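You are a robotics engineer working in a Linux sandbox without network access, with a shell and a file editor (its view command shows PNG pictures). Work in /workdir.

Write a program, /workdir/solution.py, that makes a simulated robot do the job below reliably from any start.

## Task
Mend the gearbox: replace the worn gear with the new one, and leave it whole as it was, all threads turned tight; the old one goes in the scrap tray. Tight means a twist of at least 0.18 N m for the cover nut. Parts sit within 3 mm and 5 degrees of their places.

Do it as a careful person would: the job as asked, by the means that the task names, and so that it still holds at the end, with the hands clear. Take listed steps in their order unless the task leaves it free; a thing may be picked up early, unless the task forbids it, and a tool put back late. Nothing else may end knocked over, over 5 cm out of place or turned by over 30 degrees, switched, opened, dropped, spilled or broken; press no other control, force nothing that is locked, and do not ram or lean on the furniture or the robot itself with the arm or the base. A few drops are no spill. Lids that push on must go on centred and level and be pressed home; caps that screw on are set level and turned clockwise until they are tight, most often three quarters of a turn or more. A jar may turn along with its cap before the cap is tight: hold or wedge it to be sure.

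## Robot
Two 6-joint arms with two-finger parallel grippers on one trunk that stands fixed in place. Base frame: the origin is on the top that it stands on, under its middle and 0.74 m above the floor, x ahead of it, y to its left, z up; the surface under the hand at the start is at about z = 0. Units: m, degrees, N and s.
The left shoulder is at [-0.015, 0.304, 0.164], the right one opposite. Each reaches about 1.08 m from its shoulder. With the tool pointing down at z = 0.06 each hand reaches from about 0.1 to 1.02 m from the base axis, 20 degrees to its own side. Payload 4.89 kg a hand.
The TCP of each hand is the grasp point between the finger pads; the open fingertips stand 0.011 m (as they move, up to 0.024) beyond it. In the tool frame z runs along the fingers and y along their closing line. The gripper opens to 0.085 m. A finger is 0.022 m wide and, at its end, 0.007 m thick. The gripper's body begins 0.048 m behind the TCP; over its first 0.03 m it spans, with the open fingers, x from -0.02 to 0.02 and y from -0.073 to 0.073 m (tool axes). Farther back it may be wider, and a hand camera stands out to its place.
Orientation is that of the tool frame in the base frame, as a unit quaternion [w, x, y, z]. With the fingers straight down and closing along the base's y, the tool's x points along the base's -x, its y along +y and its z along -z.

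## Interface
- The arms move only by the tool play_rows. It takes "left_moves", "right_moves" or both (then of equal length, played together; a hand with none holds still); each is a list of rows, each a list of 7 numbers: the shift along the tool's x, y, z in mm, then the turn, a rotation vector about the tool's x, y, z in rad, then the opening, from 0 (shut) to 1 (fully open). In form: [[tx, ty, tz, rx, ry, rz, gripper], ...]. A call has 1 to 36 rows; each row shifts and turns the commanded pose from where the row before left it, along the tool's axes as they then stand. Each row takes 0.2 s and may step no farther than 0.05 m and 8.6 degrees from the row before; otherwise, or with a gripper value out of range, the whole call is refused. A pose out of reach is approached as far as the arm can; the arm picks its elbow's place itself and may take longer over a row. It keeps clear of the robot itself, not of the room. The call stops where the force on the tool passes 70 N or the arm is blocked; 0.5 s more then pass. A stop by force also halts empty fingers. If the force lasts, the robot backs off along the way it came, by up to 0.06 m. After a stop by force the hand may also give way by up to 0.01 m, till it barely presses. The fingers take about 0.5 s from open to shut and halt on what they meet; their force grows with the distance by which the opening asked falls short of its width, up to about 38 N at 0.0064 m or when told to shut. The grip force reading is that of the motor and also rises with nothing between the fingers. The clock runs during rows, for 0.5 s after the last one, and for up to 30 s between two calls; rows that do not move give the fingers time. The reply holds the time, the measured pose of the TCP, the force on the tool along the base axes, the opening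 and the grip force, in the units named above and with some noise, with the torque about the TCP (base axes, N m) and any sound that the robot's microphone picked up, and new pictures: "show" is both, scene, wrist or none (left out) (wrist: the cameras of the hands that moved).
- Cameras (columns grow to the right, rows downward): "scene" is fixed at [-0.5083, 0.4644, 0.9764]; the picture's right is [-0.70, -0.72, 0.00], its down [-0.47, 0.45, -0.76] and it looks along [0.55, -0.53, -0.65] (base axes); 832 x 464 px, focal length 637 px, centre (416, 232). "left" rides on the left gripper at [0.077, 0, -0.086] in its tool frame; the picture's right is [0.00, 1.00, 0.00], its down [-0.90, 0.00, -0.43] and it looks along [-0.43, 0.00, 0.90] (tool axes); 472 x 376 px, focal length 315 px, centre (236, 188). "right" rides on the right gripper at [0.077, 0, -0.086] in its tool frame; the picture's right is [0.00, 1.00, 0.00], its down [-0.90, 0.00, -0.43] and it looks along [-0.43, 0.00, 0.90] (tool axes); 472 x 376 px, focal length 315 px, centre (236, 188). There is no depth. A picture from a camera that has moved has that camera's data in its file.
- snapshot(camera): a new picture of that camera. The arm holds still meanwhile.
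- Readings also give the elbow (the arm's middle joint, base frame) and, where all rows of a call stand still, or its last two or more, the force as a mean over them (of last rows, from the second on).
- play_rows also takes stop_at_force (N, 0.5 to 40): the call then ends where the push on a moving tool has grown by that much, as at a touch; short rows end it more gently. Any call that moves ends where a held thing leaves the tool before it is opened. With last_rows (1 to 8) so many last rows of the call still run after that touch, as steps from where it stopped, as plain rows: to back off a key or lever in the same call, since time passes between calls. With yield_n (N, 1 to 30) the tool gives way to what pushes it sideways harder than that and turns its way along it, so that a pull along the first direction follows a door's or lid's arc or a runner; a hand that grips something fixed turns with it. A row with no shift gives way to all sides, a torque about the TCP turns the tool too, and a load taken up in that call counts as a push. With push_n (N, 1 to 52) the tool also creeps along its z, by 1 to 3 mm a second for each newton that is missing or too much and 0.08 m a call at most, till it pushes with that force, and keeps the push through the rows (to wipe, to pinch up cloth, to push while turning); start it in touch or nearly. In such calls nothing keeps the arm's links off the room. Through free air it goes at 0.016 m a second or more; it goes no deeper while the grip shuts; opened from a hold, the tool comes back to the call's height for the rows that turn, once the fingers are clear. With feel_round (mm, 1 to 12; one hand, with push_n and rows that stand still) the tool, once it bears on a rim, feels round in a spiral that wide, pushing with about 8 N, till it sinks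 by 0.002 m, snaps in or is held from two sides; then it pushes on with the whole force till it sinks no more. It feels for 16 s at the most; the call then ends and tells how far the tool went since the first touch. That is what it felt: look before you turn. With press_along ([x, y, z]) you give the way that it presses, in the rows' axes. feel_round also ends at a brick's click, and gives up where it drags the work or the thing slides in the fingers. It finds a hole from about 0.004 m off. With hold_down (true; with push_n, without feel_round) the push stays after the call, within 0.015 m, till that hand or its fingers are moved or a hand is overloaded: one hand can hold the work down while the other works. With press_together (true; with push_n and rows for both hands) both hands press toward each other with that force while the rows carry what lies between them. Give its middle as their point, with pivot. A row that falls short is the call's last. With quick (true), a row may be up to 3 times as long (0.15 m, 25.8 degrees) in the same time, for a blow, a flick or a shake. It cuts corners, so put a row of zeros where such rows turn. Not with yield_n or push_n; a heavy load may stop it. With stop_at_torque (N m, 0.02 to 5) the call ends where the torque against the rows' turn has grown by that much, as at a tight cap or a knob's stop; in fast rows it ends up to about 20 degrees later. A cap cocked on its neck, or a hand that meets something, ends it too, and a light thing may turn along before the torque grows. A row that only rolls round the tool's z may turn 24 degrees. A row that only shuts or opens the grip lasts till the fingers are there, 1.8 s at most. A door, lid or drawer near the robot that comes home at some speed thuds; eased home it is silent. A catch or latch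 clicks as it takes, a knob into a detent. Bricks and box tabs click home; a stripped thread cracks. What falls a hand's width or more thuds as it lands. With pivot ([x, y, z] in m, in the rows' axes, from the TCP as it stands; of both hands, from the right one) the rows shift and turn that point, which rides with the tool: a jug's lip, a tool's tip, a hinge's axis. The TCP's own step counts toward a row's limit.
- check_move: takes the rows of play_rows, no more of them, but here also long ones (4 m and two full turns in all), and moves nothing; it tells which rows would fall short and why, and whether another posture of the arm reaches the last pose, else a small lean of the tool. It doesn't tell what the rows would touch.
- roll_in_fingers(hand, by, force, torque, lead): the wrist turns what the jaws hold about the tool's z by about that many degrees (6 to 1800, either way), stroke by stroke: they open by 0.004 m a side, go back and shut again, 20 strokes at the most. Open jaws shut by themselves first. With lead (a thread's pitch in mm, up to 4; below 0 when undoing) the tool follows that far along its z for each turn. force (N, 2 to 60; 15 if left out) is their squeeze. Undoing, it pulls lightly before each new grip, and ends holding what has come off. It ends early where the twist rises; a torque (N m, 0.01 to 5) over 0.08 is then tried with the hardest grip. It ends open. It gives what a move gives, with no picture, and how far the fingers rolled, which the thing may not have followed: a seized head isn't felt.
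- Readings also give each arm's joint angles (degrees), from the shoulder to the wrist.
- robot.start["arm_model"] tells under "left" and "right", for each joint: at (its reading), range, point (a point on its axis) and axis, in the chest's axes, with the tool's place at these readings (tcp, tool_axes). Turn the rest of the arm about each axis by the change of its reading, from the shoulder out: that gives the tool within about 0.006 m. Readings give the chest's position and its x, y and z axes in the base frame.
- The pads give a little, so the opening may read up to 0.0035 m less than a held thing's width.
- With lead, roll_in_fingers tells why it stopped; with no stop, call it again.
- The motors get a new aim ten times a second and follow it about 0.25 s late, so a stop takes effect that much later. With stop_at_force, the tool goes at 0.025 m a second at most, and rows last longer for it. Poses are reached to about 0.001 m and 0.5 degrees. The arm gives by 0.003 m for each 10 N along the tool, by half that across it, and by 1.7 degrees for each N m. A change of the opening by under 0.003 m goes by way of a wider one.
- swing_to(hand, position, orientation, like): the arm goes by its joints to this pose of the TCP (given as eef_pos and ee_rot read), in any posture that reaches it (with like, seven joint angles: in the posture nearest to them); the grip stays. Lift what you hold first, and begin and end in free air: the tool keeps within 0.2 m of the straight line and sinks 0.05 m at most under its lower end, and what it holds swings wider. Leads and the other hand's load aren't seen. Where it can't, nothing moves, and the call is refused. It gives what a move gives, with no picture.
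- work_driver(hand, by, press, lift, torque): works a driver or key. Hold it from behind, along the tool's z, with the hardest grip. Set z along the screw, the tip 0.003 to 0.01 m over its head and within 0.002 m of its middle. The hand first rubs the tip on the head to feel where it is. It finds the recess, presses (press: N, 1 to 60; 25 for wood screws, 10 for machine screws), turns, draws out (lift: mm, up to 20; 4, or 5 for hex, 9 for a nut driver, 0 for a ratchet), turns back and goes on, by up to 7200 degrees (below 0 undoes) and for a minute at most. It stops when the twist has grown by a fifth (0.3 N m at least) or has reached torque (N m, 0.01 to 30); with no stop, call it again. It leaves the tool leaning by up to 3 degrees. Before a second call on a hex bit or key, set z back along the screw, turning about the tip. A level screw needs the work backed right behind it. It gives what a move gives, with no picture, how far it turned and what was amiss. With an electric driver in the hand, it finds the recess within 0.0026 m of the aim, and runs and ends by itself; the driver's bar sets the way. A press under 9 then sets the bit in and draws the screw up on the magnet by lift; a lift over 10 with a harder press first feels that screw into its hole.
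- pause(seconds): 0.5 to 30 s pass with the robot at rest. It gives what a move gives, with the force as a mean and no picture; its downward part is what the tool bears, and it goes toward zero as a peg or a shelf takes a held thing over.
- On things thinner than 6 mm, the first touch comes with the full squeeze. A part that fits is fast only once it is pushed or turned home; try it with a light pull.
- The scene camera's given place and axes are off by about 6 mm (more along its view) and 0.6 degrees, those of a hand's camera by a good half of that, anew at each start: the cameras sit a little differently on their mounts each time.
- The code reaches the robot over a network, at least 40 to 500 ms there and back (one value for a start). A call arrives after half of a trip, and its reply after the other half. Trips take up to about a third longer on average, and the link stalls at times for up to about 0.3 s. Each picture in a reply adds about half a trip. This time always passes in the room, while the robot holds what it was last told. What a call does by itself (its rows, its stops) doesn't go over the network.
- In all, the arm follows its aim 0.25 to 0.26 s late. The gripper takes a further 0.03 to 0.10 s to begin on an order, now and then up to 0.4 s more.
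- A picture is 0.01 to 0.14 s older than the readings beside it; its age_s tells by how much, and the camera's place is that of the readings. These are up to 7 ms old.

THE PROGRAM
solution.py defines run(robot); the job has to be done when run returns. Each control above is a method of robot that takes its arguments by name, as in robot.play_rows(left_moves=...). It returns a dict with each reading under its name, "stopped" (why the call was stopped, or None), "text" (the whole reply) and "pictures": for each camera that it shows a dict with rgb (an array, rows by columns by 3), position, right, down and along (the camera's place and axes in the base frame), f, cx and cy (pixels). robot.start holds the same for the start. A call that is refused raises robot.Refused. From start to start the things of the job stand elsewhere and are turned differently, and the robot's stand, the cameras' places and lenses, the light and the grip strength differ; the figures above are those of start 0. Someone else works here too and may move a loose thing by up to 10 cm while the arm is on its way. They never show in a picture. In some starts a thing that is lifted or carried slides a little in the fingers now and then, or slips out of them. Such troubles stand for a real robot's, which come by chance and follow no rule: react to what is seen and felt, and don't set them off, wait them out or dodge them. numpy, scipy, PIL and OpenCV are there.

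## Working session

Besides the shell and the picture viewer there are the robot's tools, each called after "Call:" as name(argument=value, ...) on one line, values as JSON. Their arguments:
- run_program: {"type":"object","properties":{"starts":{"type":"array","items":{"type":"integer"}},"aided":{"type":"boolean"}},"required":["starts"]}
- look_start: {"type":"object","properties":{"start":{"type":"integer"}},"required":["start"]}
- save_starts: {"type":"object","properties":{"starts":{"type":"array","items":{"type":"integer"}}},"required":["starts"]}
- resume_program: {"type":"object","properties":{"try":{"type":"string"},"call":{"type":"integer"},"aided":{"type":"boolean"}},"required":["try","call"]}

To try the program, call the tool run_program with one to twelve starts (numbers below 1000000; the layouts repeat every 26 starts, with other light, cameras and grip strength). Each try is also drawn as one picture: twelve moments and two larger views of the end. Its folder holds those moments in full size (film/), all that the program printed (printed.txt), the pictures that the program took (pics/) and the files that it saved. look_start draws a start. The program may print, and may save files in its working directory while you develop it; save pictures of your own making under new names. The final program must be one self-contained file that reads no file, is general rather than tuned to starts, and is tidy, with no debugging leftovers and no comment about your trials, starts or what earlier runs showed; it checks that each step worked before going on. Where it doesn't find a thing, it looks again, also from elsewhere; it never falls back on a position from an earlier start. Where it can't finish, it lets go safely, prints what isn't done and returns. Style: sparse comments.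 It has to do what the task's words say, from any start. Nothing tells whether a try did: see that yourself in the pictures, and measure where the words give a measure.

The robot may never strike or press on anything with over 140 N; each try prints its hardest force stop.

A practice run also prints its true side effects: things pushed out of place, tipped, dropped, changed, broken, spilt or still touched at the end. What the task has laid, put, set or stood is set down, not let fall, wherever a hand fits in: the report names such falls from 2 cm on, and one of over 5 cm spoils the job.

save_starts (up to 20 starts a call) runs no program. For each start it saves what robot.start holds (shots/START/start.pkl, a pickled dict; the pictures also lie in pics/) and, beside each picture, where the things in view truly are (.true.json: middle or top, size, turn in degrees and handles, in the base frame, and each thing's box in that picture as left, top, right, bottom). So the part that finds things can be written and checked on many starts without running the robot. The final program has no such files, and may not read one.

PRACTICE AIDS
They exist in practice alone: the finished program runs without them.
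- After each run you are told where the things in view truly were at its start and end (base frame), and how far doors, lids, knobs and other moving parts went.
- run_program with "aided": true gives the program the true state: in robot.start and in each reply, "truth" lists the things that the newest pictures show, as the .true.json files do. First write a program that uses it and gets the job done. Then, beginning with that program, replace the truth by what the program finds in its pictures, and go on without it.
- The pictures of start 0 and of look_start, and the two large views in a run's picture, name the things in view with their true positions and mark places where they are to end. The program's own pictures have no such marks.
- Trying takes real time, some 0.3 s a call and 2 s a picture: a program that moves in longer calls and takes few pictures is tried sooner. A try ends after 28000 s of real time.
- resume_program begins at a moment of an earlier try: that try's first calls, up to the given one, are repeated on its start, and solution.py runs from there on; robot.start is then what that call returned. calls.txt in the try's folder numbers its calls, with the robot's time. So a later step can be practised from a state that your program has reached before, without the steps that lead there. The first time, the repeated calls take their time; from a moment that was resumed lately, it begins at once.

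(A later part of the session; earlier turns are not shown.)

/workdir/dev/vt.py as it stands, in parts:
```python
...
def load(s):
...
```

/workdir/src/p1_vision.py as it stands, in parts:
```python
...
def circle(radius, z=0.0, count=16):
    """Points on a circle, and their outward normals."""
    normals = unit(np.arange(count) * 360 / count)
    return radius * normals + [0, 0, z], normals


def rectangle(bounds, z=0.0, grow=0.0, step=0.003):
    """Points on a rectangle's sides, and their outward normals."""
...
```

```bash
cd /workdir/dev && cat > lay.py <<'EOF'
import pickle,numpy as np,cv2
L=pickle.load(open('layouts.pkl','rb'))
ims=[]
S=380
def P(p): return (int(210-p[1]*S),int(250-p[0]*S))
for s,T in L.items():
    im=np.full((280,420,3),235,'u1')
    for y in(-.304,.304): cv2.circle(im,P((-.015,y)),int(.08*S),(200,150,100),-1)
    cv2.circle(im,P((0,0)),int(.04*S),(0,0,0),-1)
    for n,t in T.items():
        c=t.get('centre') or t.get('top')
        if 'corners' in t:
            cv2.polylines(im,[np.array([P(q) for q in t['corners']])],False,(90,90,90),1); continue
        a=np.radians(t.get('yaw',0)); R=np.array([[np.cos(a),-np.sin(a)],[np.sin(a),np.cos(a)]])
        w,h=t['size'][:2]
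        pts=np.array([P(c[:2]+R@[i*w/2,j*h/2]) for i,j in((1,1),(1,-1),(-1,-1),(-1,1))])
        col=(0,0,220) if 'scrap' in n or 'nut' in n else (0,190,220) if 'cover' in n else (0,160,0) if 'new' in n else (90,90,90)
        cv2.polylines(im,[pts],True,col,1+('new' in n))
        if not any(k in n for k in('gear','nut','scrap','lead','plug')): cv2.putText(im,n[:10],P(c),0,.3,(0,0,0))
    cv2.putText(im,str(s),(4,20),0,.7,(0,0,0),2); cv2.rectangle(im,(0,0),(419,279),(0,0,0))
    ims.append(im)
while len(ims)%4: ims.append(ims[0]*0)
cv2.imwrite('a.png',np.vstack([np.hstack(ims[i:i+4]) for i in range(0,len(ims),4)]))
print(sorted({n for T in L.values() for n in T}))
EOF
python3 lay.py
```

```text
['blue jack plug', 'blue patch lead', 'cover nut', 'gearbox cover', 'gearbox housing', 'gearbox leaflet', 'green jack plug', 'green patch lead', 'new gear', 'red jack plug', 'red patch lead', 'scrap tray', 'spares tray', 'white jack plug', 'white patch lead', 'yellow jack plug', 'yellow patch lead']
```

View /workdir/dev/a.png

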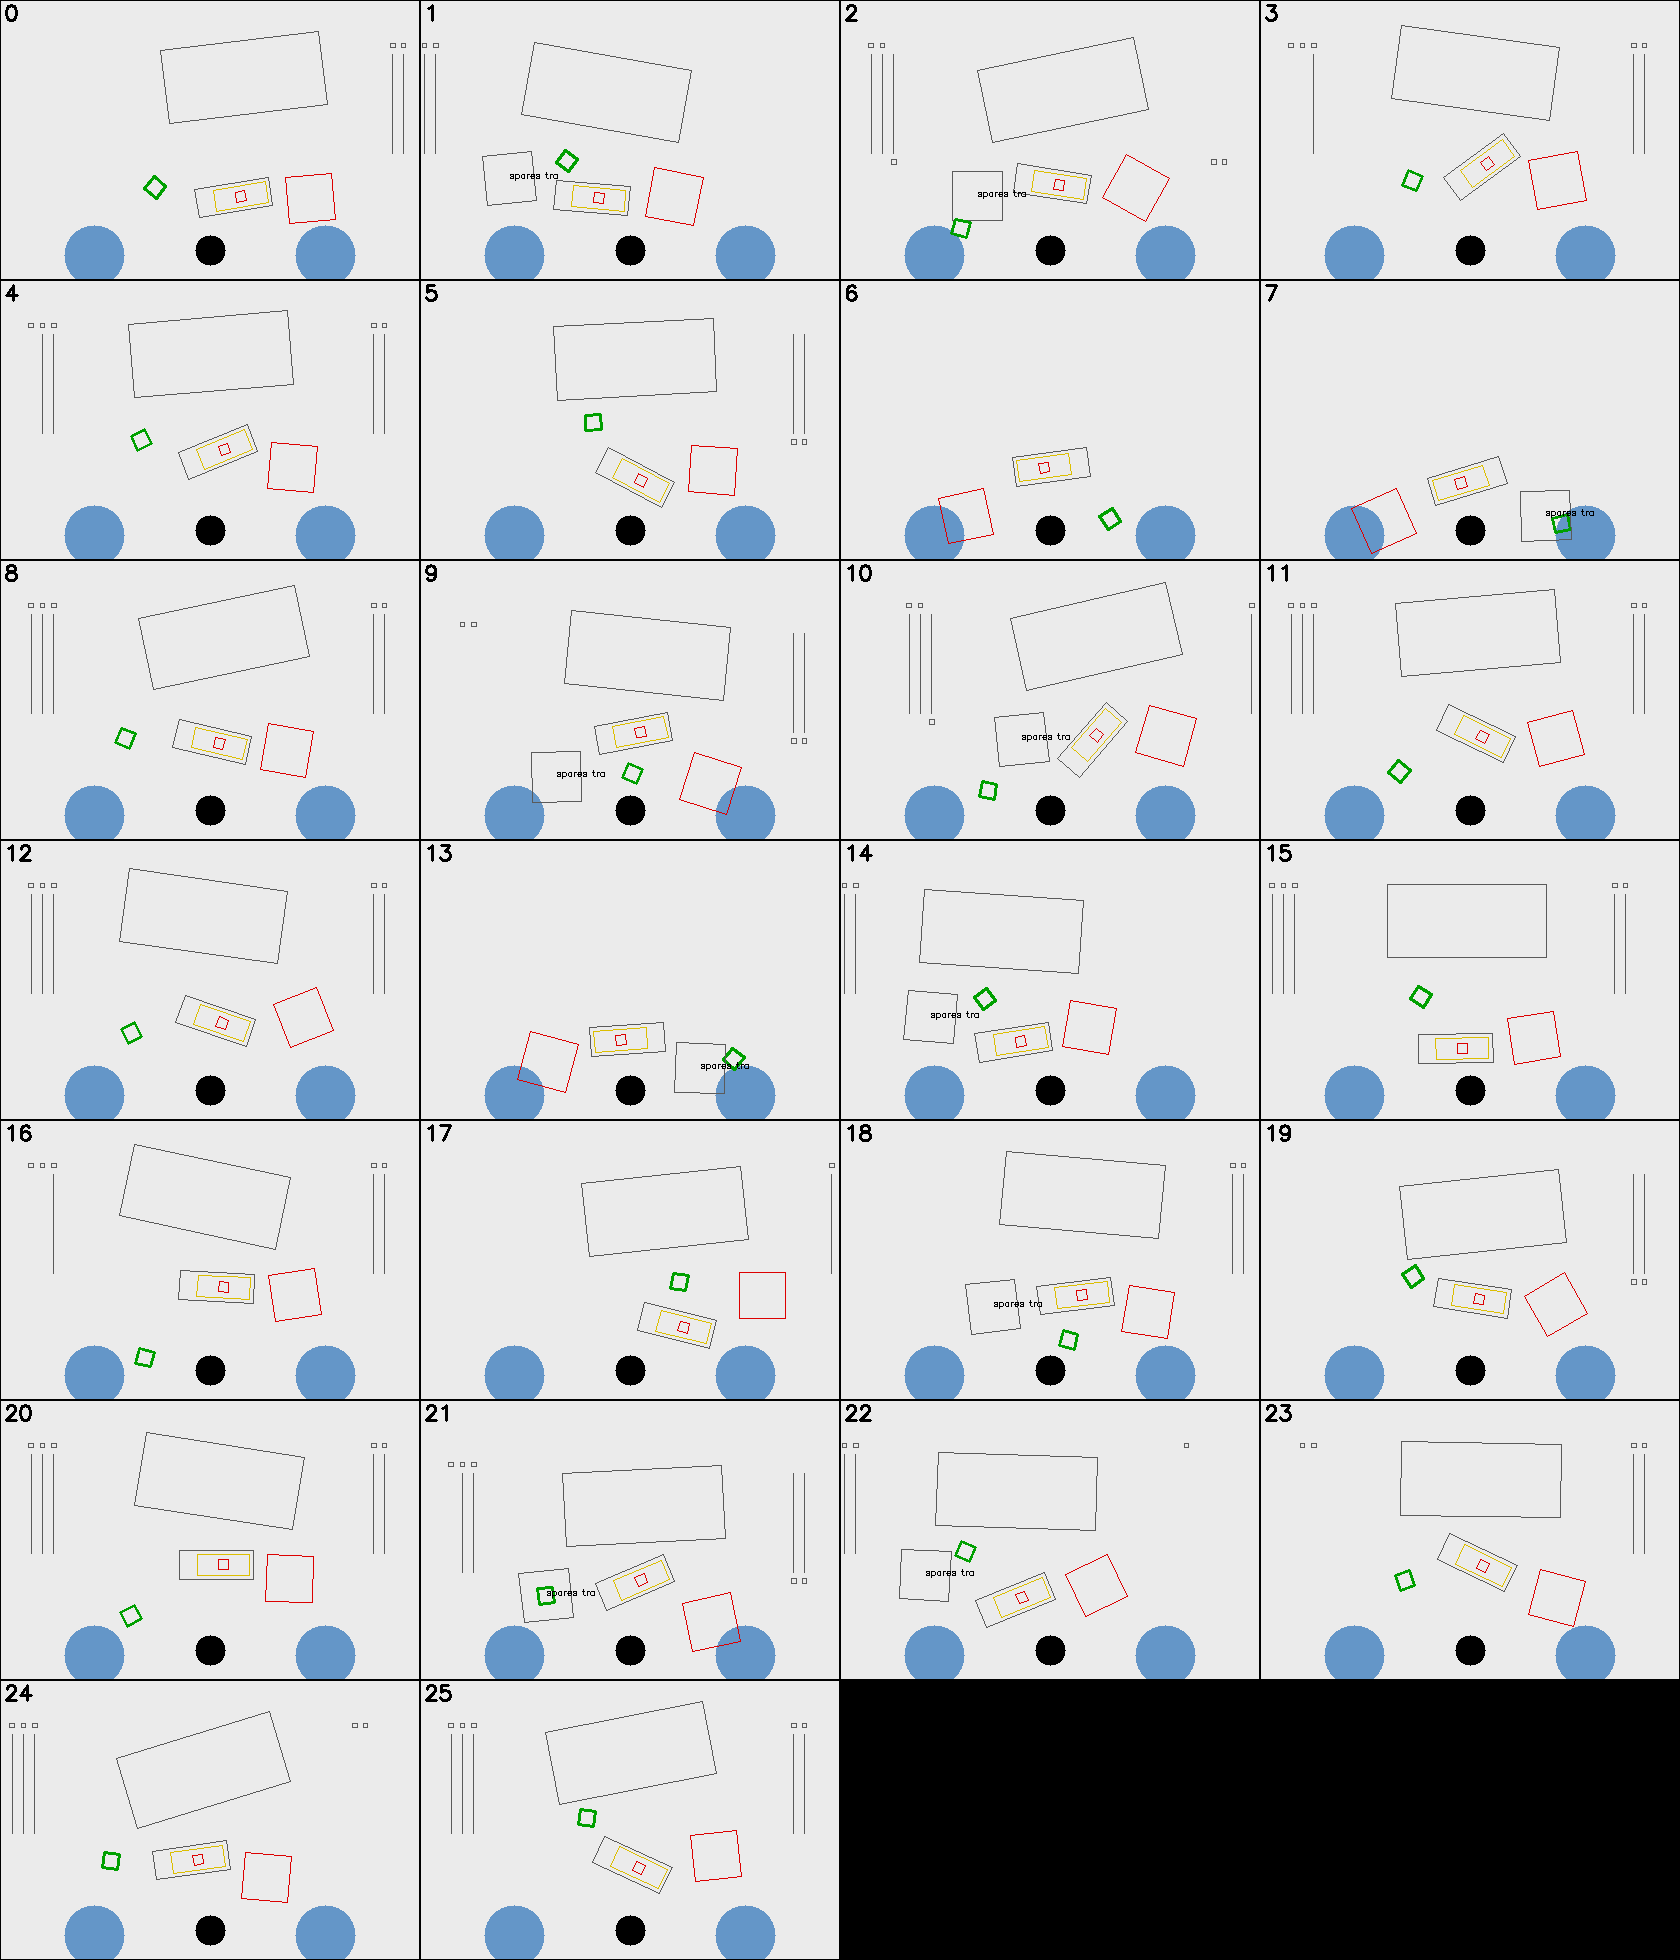

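```bash
cd /workdir && cat dev/kin.py | head -40; tail -30 runs/009_start2/printed.txt | cut -c1-200; cat runs/009_start2/solution.py | sed -n '/^def run/,$p'
```

```text
import numpy as np
UP=np.array([0,0,1.])
SIDE={'left':1,'right':-1}
def chain(hand,p,R):
    """batched IK. p (n,3), R (n,3,3)"""
    s=SIDE[hand]; B=np.array([.06,.42*s,.164])
    zt=R[:,:,2]; W=p-.242*zt; d=W-B
    rho=np.hypot(d[:,0],d[:,1])
    pan=np.arctan2(-s*d[:,1],d[:,0])-np.arcsin(np.minimum(.134/rho,1))
    u=np.stack([np.cos(pan),-s*np.sin(pan),0*pan],1); n=np.stack([-np.sin(pan),-s*np.cos(pan),0*pan],1)
    a=np.cross(n,zt)*s; a/=np.linalg.norm(a,axis=1)[:,None]
    W2=W-.1*a; r=((W2-B)*u).sum(1); h=W2[:,2]-B[2]; D=np.hypot(r,h)
    q2=np.arctan2(r,h)-np.arccos(np.clip((.425**2+D*D-.392**2)/(2*.425*D),-1,1))
    q4=np.pi-np.arccos(np.clip((.425**2+.392**2-D*D)/(2*.425*.392),-1,1))
    E=B+.425*(np.sin(q2)[:,None]*u+np.cos(q2)[:,None]*UP)
    return dict(pan=np.degrees(pan),q2=np.degrees(q2),q4=np.degrees(q4),E=E,u=u,n=n,a=a,W=W,W2=W2)
if __name__=='__main__':
    import pickle
    from scipy.spatial.transform import Rotation as Rot
    for st in (0,1,2):
        d=pickle.load(open(f'shots/{st}/start.pkl','rb'))
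        for h in SIDE:
            q=d[h+'_ee_rot']; c=chain(h,np.array([d[h+'_eef_pos']]),Rot.from_quat([q[1:]+q[:1]]).as_matrix())
            print(d[h+'_joint angles'],c['pan'],c['q2'],c['q4'],c['E']+.007*c['n'],d[h+'_elbow'],c['a'])
right [np.float64(0.057), np.float64(0.234), 0.11] 360 right hand would fall short: row 10, 11, 12, 13 (row 10: the arm would meet the other arm; short by 0.021 m and 8.0 degrees; no clear posture rea
def run(robot):
    x=X(robot); log=[]; T={}
    def rec(h,tag):
        L=x.last; log.append(dict(tag=tag,hand=h,pic=L['pictures'][h],pos=L[h+'_eef_pos'],rot=L[h+'_ee_rot'],w=L[h+'_gripper_width'],joints=L[h+'_joint angles']))
        if 'scene' in L['pictures']: log.append(dict(tag=tag,hand='scene',pic=L['pictures']['scene']))
        for t in L['truth']: T[t['name']]=t
    for t in robot.start['truth']: T[t['name']]=t
    az={'left':180.,'right':180.}
    def goaz(h,p,a,**k):
        x.sync(h); p0,R0=x.pose(h); rows=[]; m=max(1,int(np.ceil(abs(a-az[h])/100)))
        for i in range(m):
            rows+=x.rows(h,p0+(np.array(p)-p0)*(i+1)/m,down(az[h]+(a-az[h])*(i+1)/m),frm=(p0+(np.array(p)-p0)*i/m,down(az[h]+(a-az[h])*i/m) if i else R0))
        t=robot.check_move(**{h+'_moves':rows[:36]})['text']
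        if 'short' in t: print(h,p,a,t); return False
        x.play(h,rows,v=False,**k); az[h]=a; return True
    up=lambda h:(np.r_[x.pose(h)[0][:2],.38],down(180))
    both(x,up('left'),up('right'))
    both(x,([.5,.286,.42],down(180)),([.45,-.2,.38],down(180)))
    if goaz('right',[.22,0,.3],90,show='both'): rec('right','survey')
    if goaz('right',[.22,0,.3],180,show='wrist'): rec('right','survey')
    if goaz('right',[.22,0,.3],270,show='wrist'): rec('right','survey')
    nut=np.array(T['cover nut']['centre']); yaw=T['cover nut']['yaw']; h='right'
    if nut[1]<-.03:
        goaz(h,[.3,-.05,.38],220);goaz(h,[.5,-.286,.42],180); h='left'; goaz(h,[.22,0,.34],90)
    w=(yaw%180)+(180 if h=='right' else 0); sg=1 if h=='right' else -1
    n=nut[:2]
    if goaz(h,[*(n+[.04,0]),.16],w-sg*80,show='wrist'): rec(h,'cal')
    if goaz(h,[*(n+[-.01,0]),.12],360 if h=='right' else 0,show='wrist'): rec(h,'cal')
    if goaz(h,[*n,.10],w,show='wrist'): rec(h,'cal')
    if 'new gear' in T:
        g=np.array(T['new gear']['centre'])
        if (g[1]>-.08)==(h=='right') or abs(g[1])<.05:
            if goaz(h,[g[0],g[1],.11],360 if h=='right' else 0,show='wrist'): rec(h,'gear')
    pickle.dump(dict(log=log,truth=T,start=robot.start['pictures']),open('log.pkl','wb'))
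```

```bash
cd /workdir && for r in 004 005 006 007; do echo == $r; grep -n -i -E "T -?0\.[12-9]" runs/${r}_start20/printed.txt | head -8 | cut -c1-220; done; ls runs/007_start20/pics | grep png | tr '\n' ' '
```

```text
== 004
== 005
== 006
== 007
047_right.png 047_scene.png 049_right.png 053_right.png 054_right.png 056_right.png 057_right.png 062_right.png 063_right.png 068_right.png 069_right.png 069_scene.png 070_right.png 071_right.png 072_right.png 075_right.png 076_right.png 079_right.png 
```

```bash
cd /workdir && python3 -c "
import cv2,numpy as np
f=['007_start20/pics/%03d_right.png'%n for n in (47,53,57,69,72,79)]
ims=[cv2.imread('runs/'+x) for x in f]
cv2.imwrite('dev/a.png',np.vstack([np.hstack(ims[:3]),np.hstack(ims[3:])]))"; head -c 1500 runs/004_start20/printed.txt
```

```text
[{'name': 'gearbox housing', 'centre': [0.224, -0.017, 0.029], 'size': [0.196, 0.076, 0.057], 'yaw': -90.0, 'tilt': 0, 'foot_top_z': [0.0, 0.057]}, {'name': 'new gear', 'centre': [0.09, 0.208, 0.009], 'size': [0.04, 0.04, 0.018], 'yaw': 118.0, 'tilt': 0, 'foot_top_z': [0.0, 0.018]}, {'name': 'gearbox cover', 'centre': [0.224, -0.035, 0.04], 'size': [0.138, 0.056, 0.015], 'yaw': -90.0, 'tilt': 0, 'foot_top_z': [0.032, 0.047]}, {'name': 'cover nut', 'centre': [0.224, -0.035, 0.054], 'size': [0.026, 0.026, 0.014], 'yaw': -90.0, 'tilt': 0, 'foot_top_z': [0.047, 0.061]}, {'name': 'scrap tray', 'top': [0.187, -0.21, 0.004], 'size': [0.122, 0.122], 'yaw': -92.0}, {'name': 'gearbox leaflet', 'centre': [0.444, -0.025, 0.133], 'size': [0.42, 0.193, 0.265], 'yaw': -99.0, 'tilt': 0, 'foot_top_z': [0.0, 0.265]}, {'name': 'red jack plug', 'centre': [0.538, -0.431, 0.006], 'size': [0.012, 0.012, 0.05], 'yaw': -90.0, 'tilt': 90, 'foot_top_z': [-0.001, 0.013]}, {'name': 'green jack plug', 'centre':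 [0.538, -0.459, 0.006], 'size': [0.012, 0.012, 0.05], 'yaw': -90.0, 'tilt': 90, 'foot_top_z': [-0.001, 0.013]}, {'name': 'white jack plug', 'centre': [0.538, 0.411, 0.006], 'size': [0.012, 0.012, 0.05], 'yaw': -90.0, 'tilt': 90, 'foot_top_z': [-0.001, 0.013]}, {'name': 'yellow jack plug', 'centre': [0.538, 0.441, 0.006], 'size': [0.012, 0.012, 0.05], 'yaw': -90.0, 'tilt': 90, 'foot_top_z': [-0.001, 0.013]}, {'name': 'red patch lead', 'centre': [0.385, -0.43, 0.003], 'corners': [[0.255, -0.431, 0.00
```

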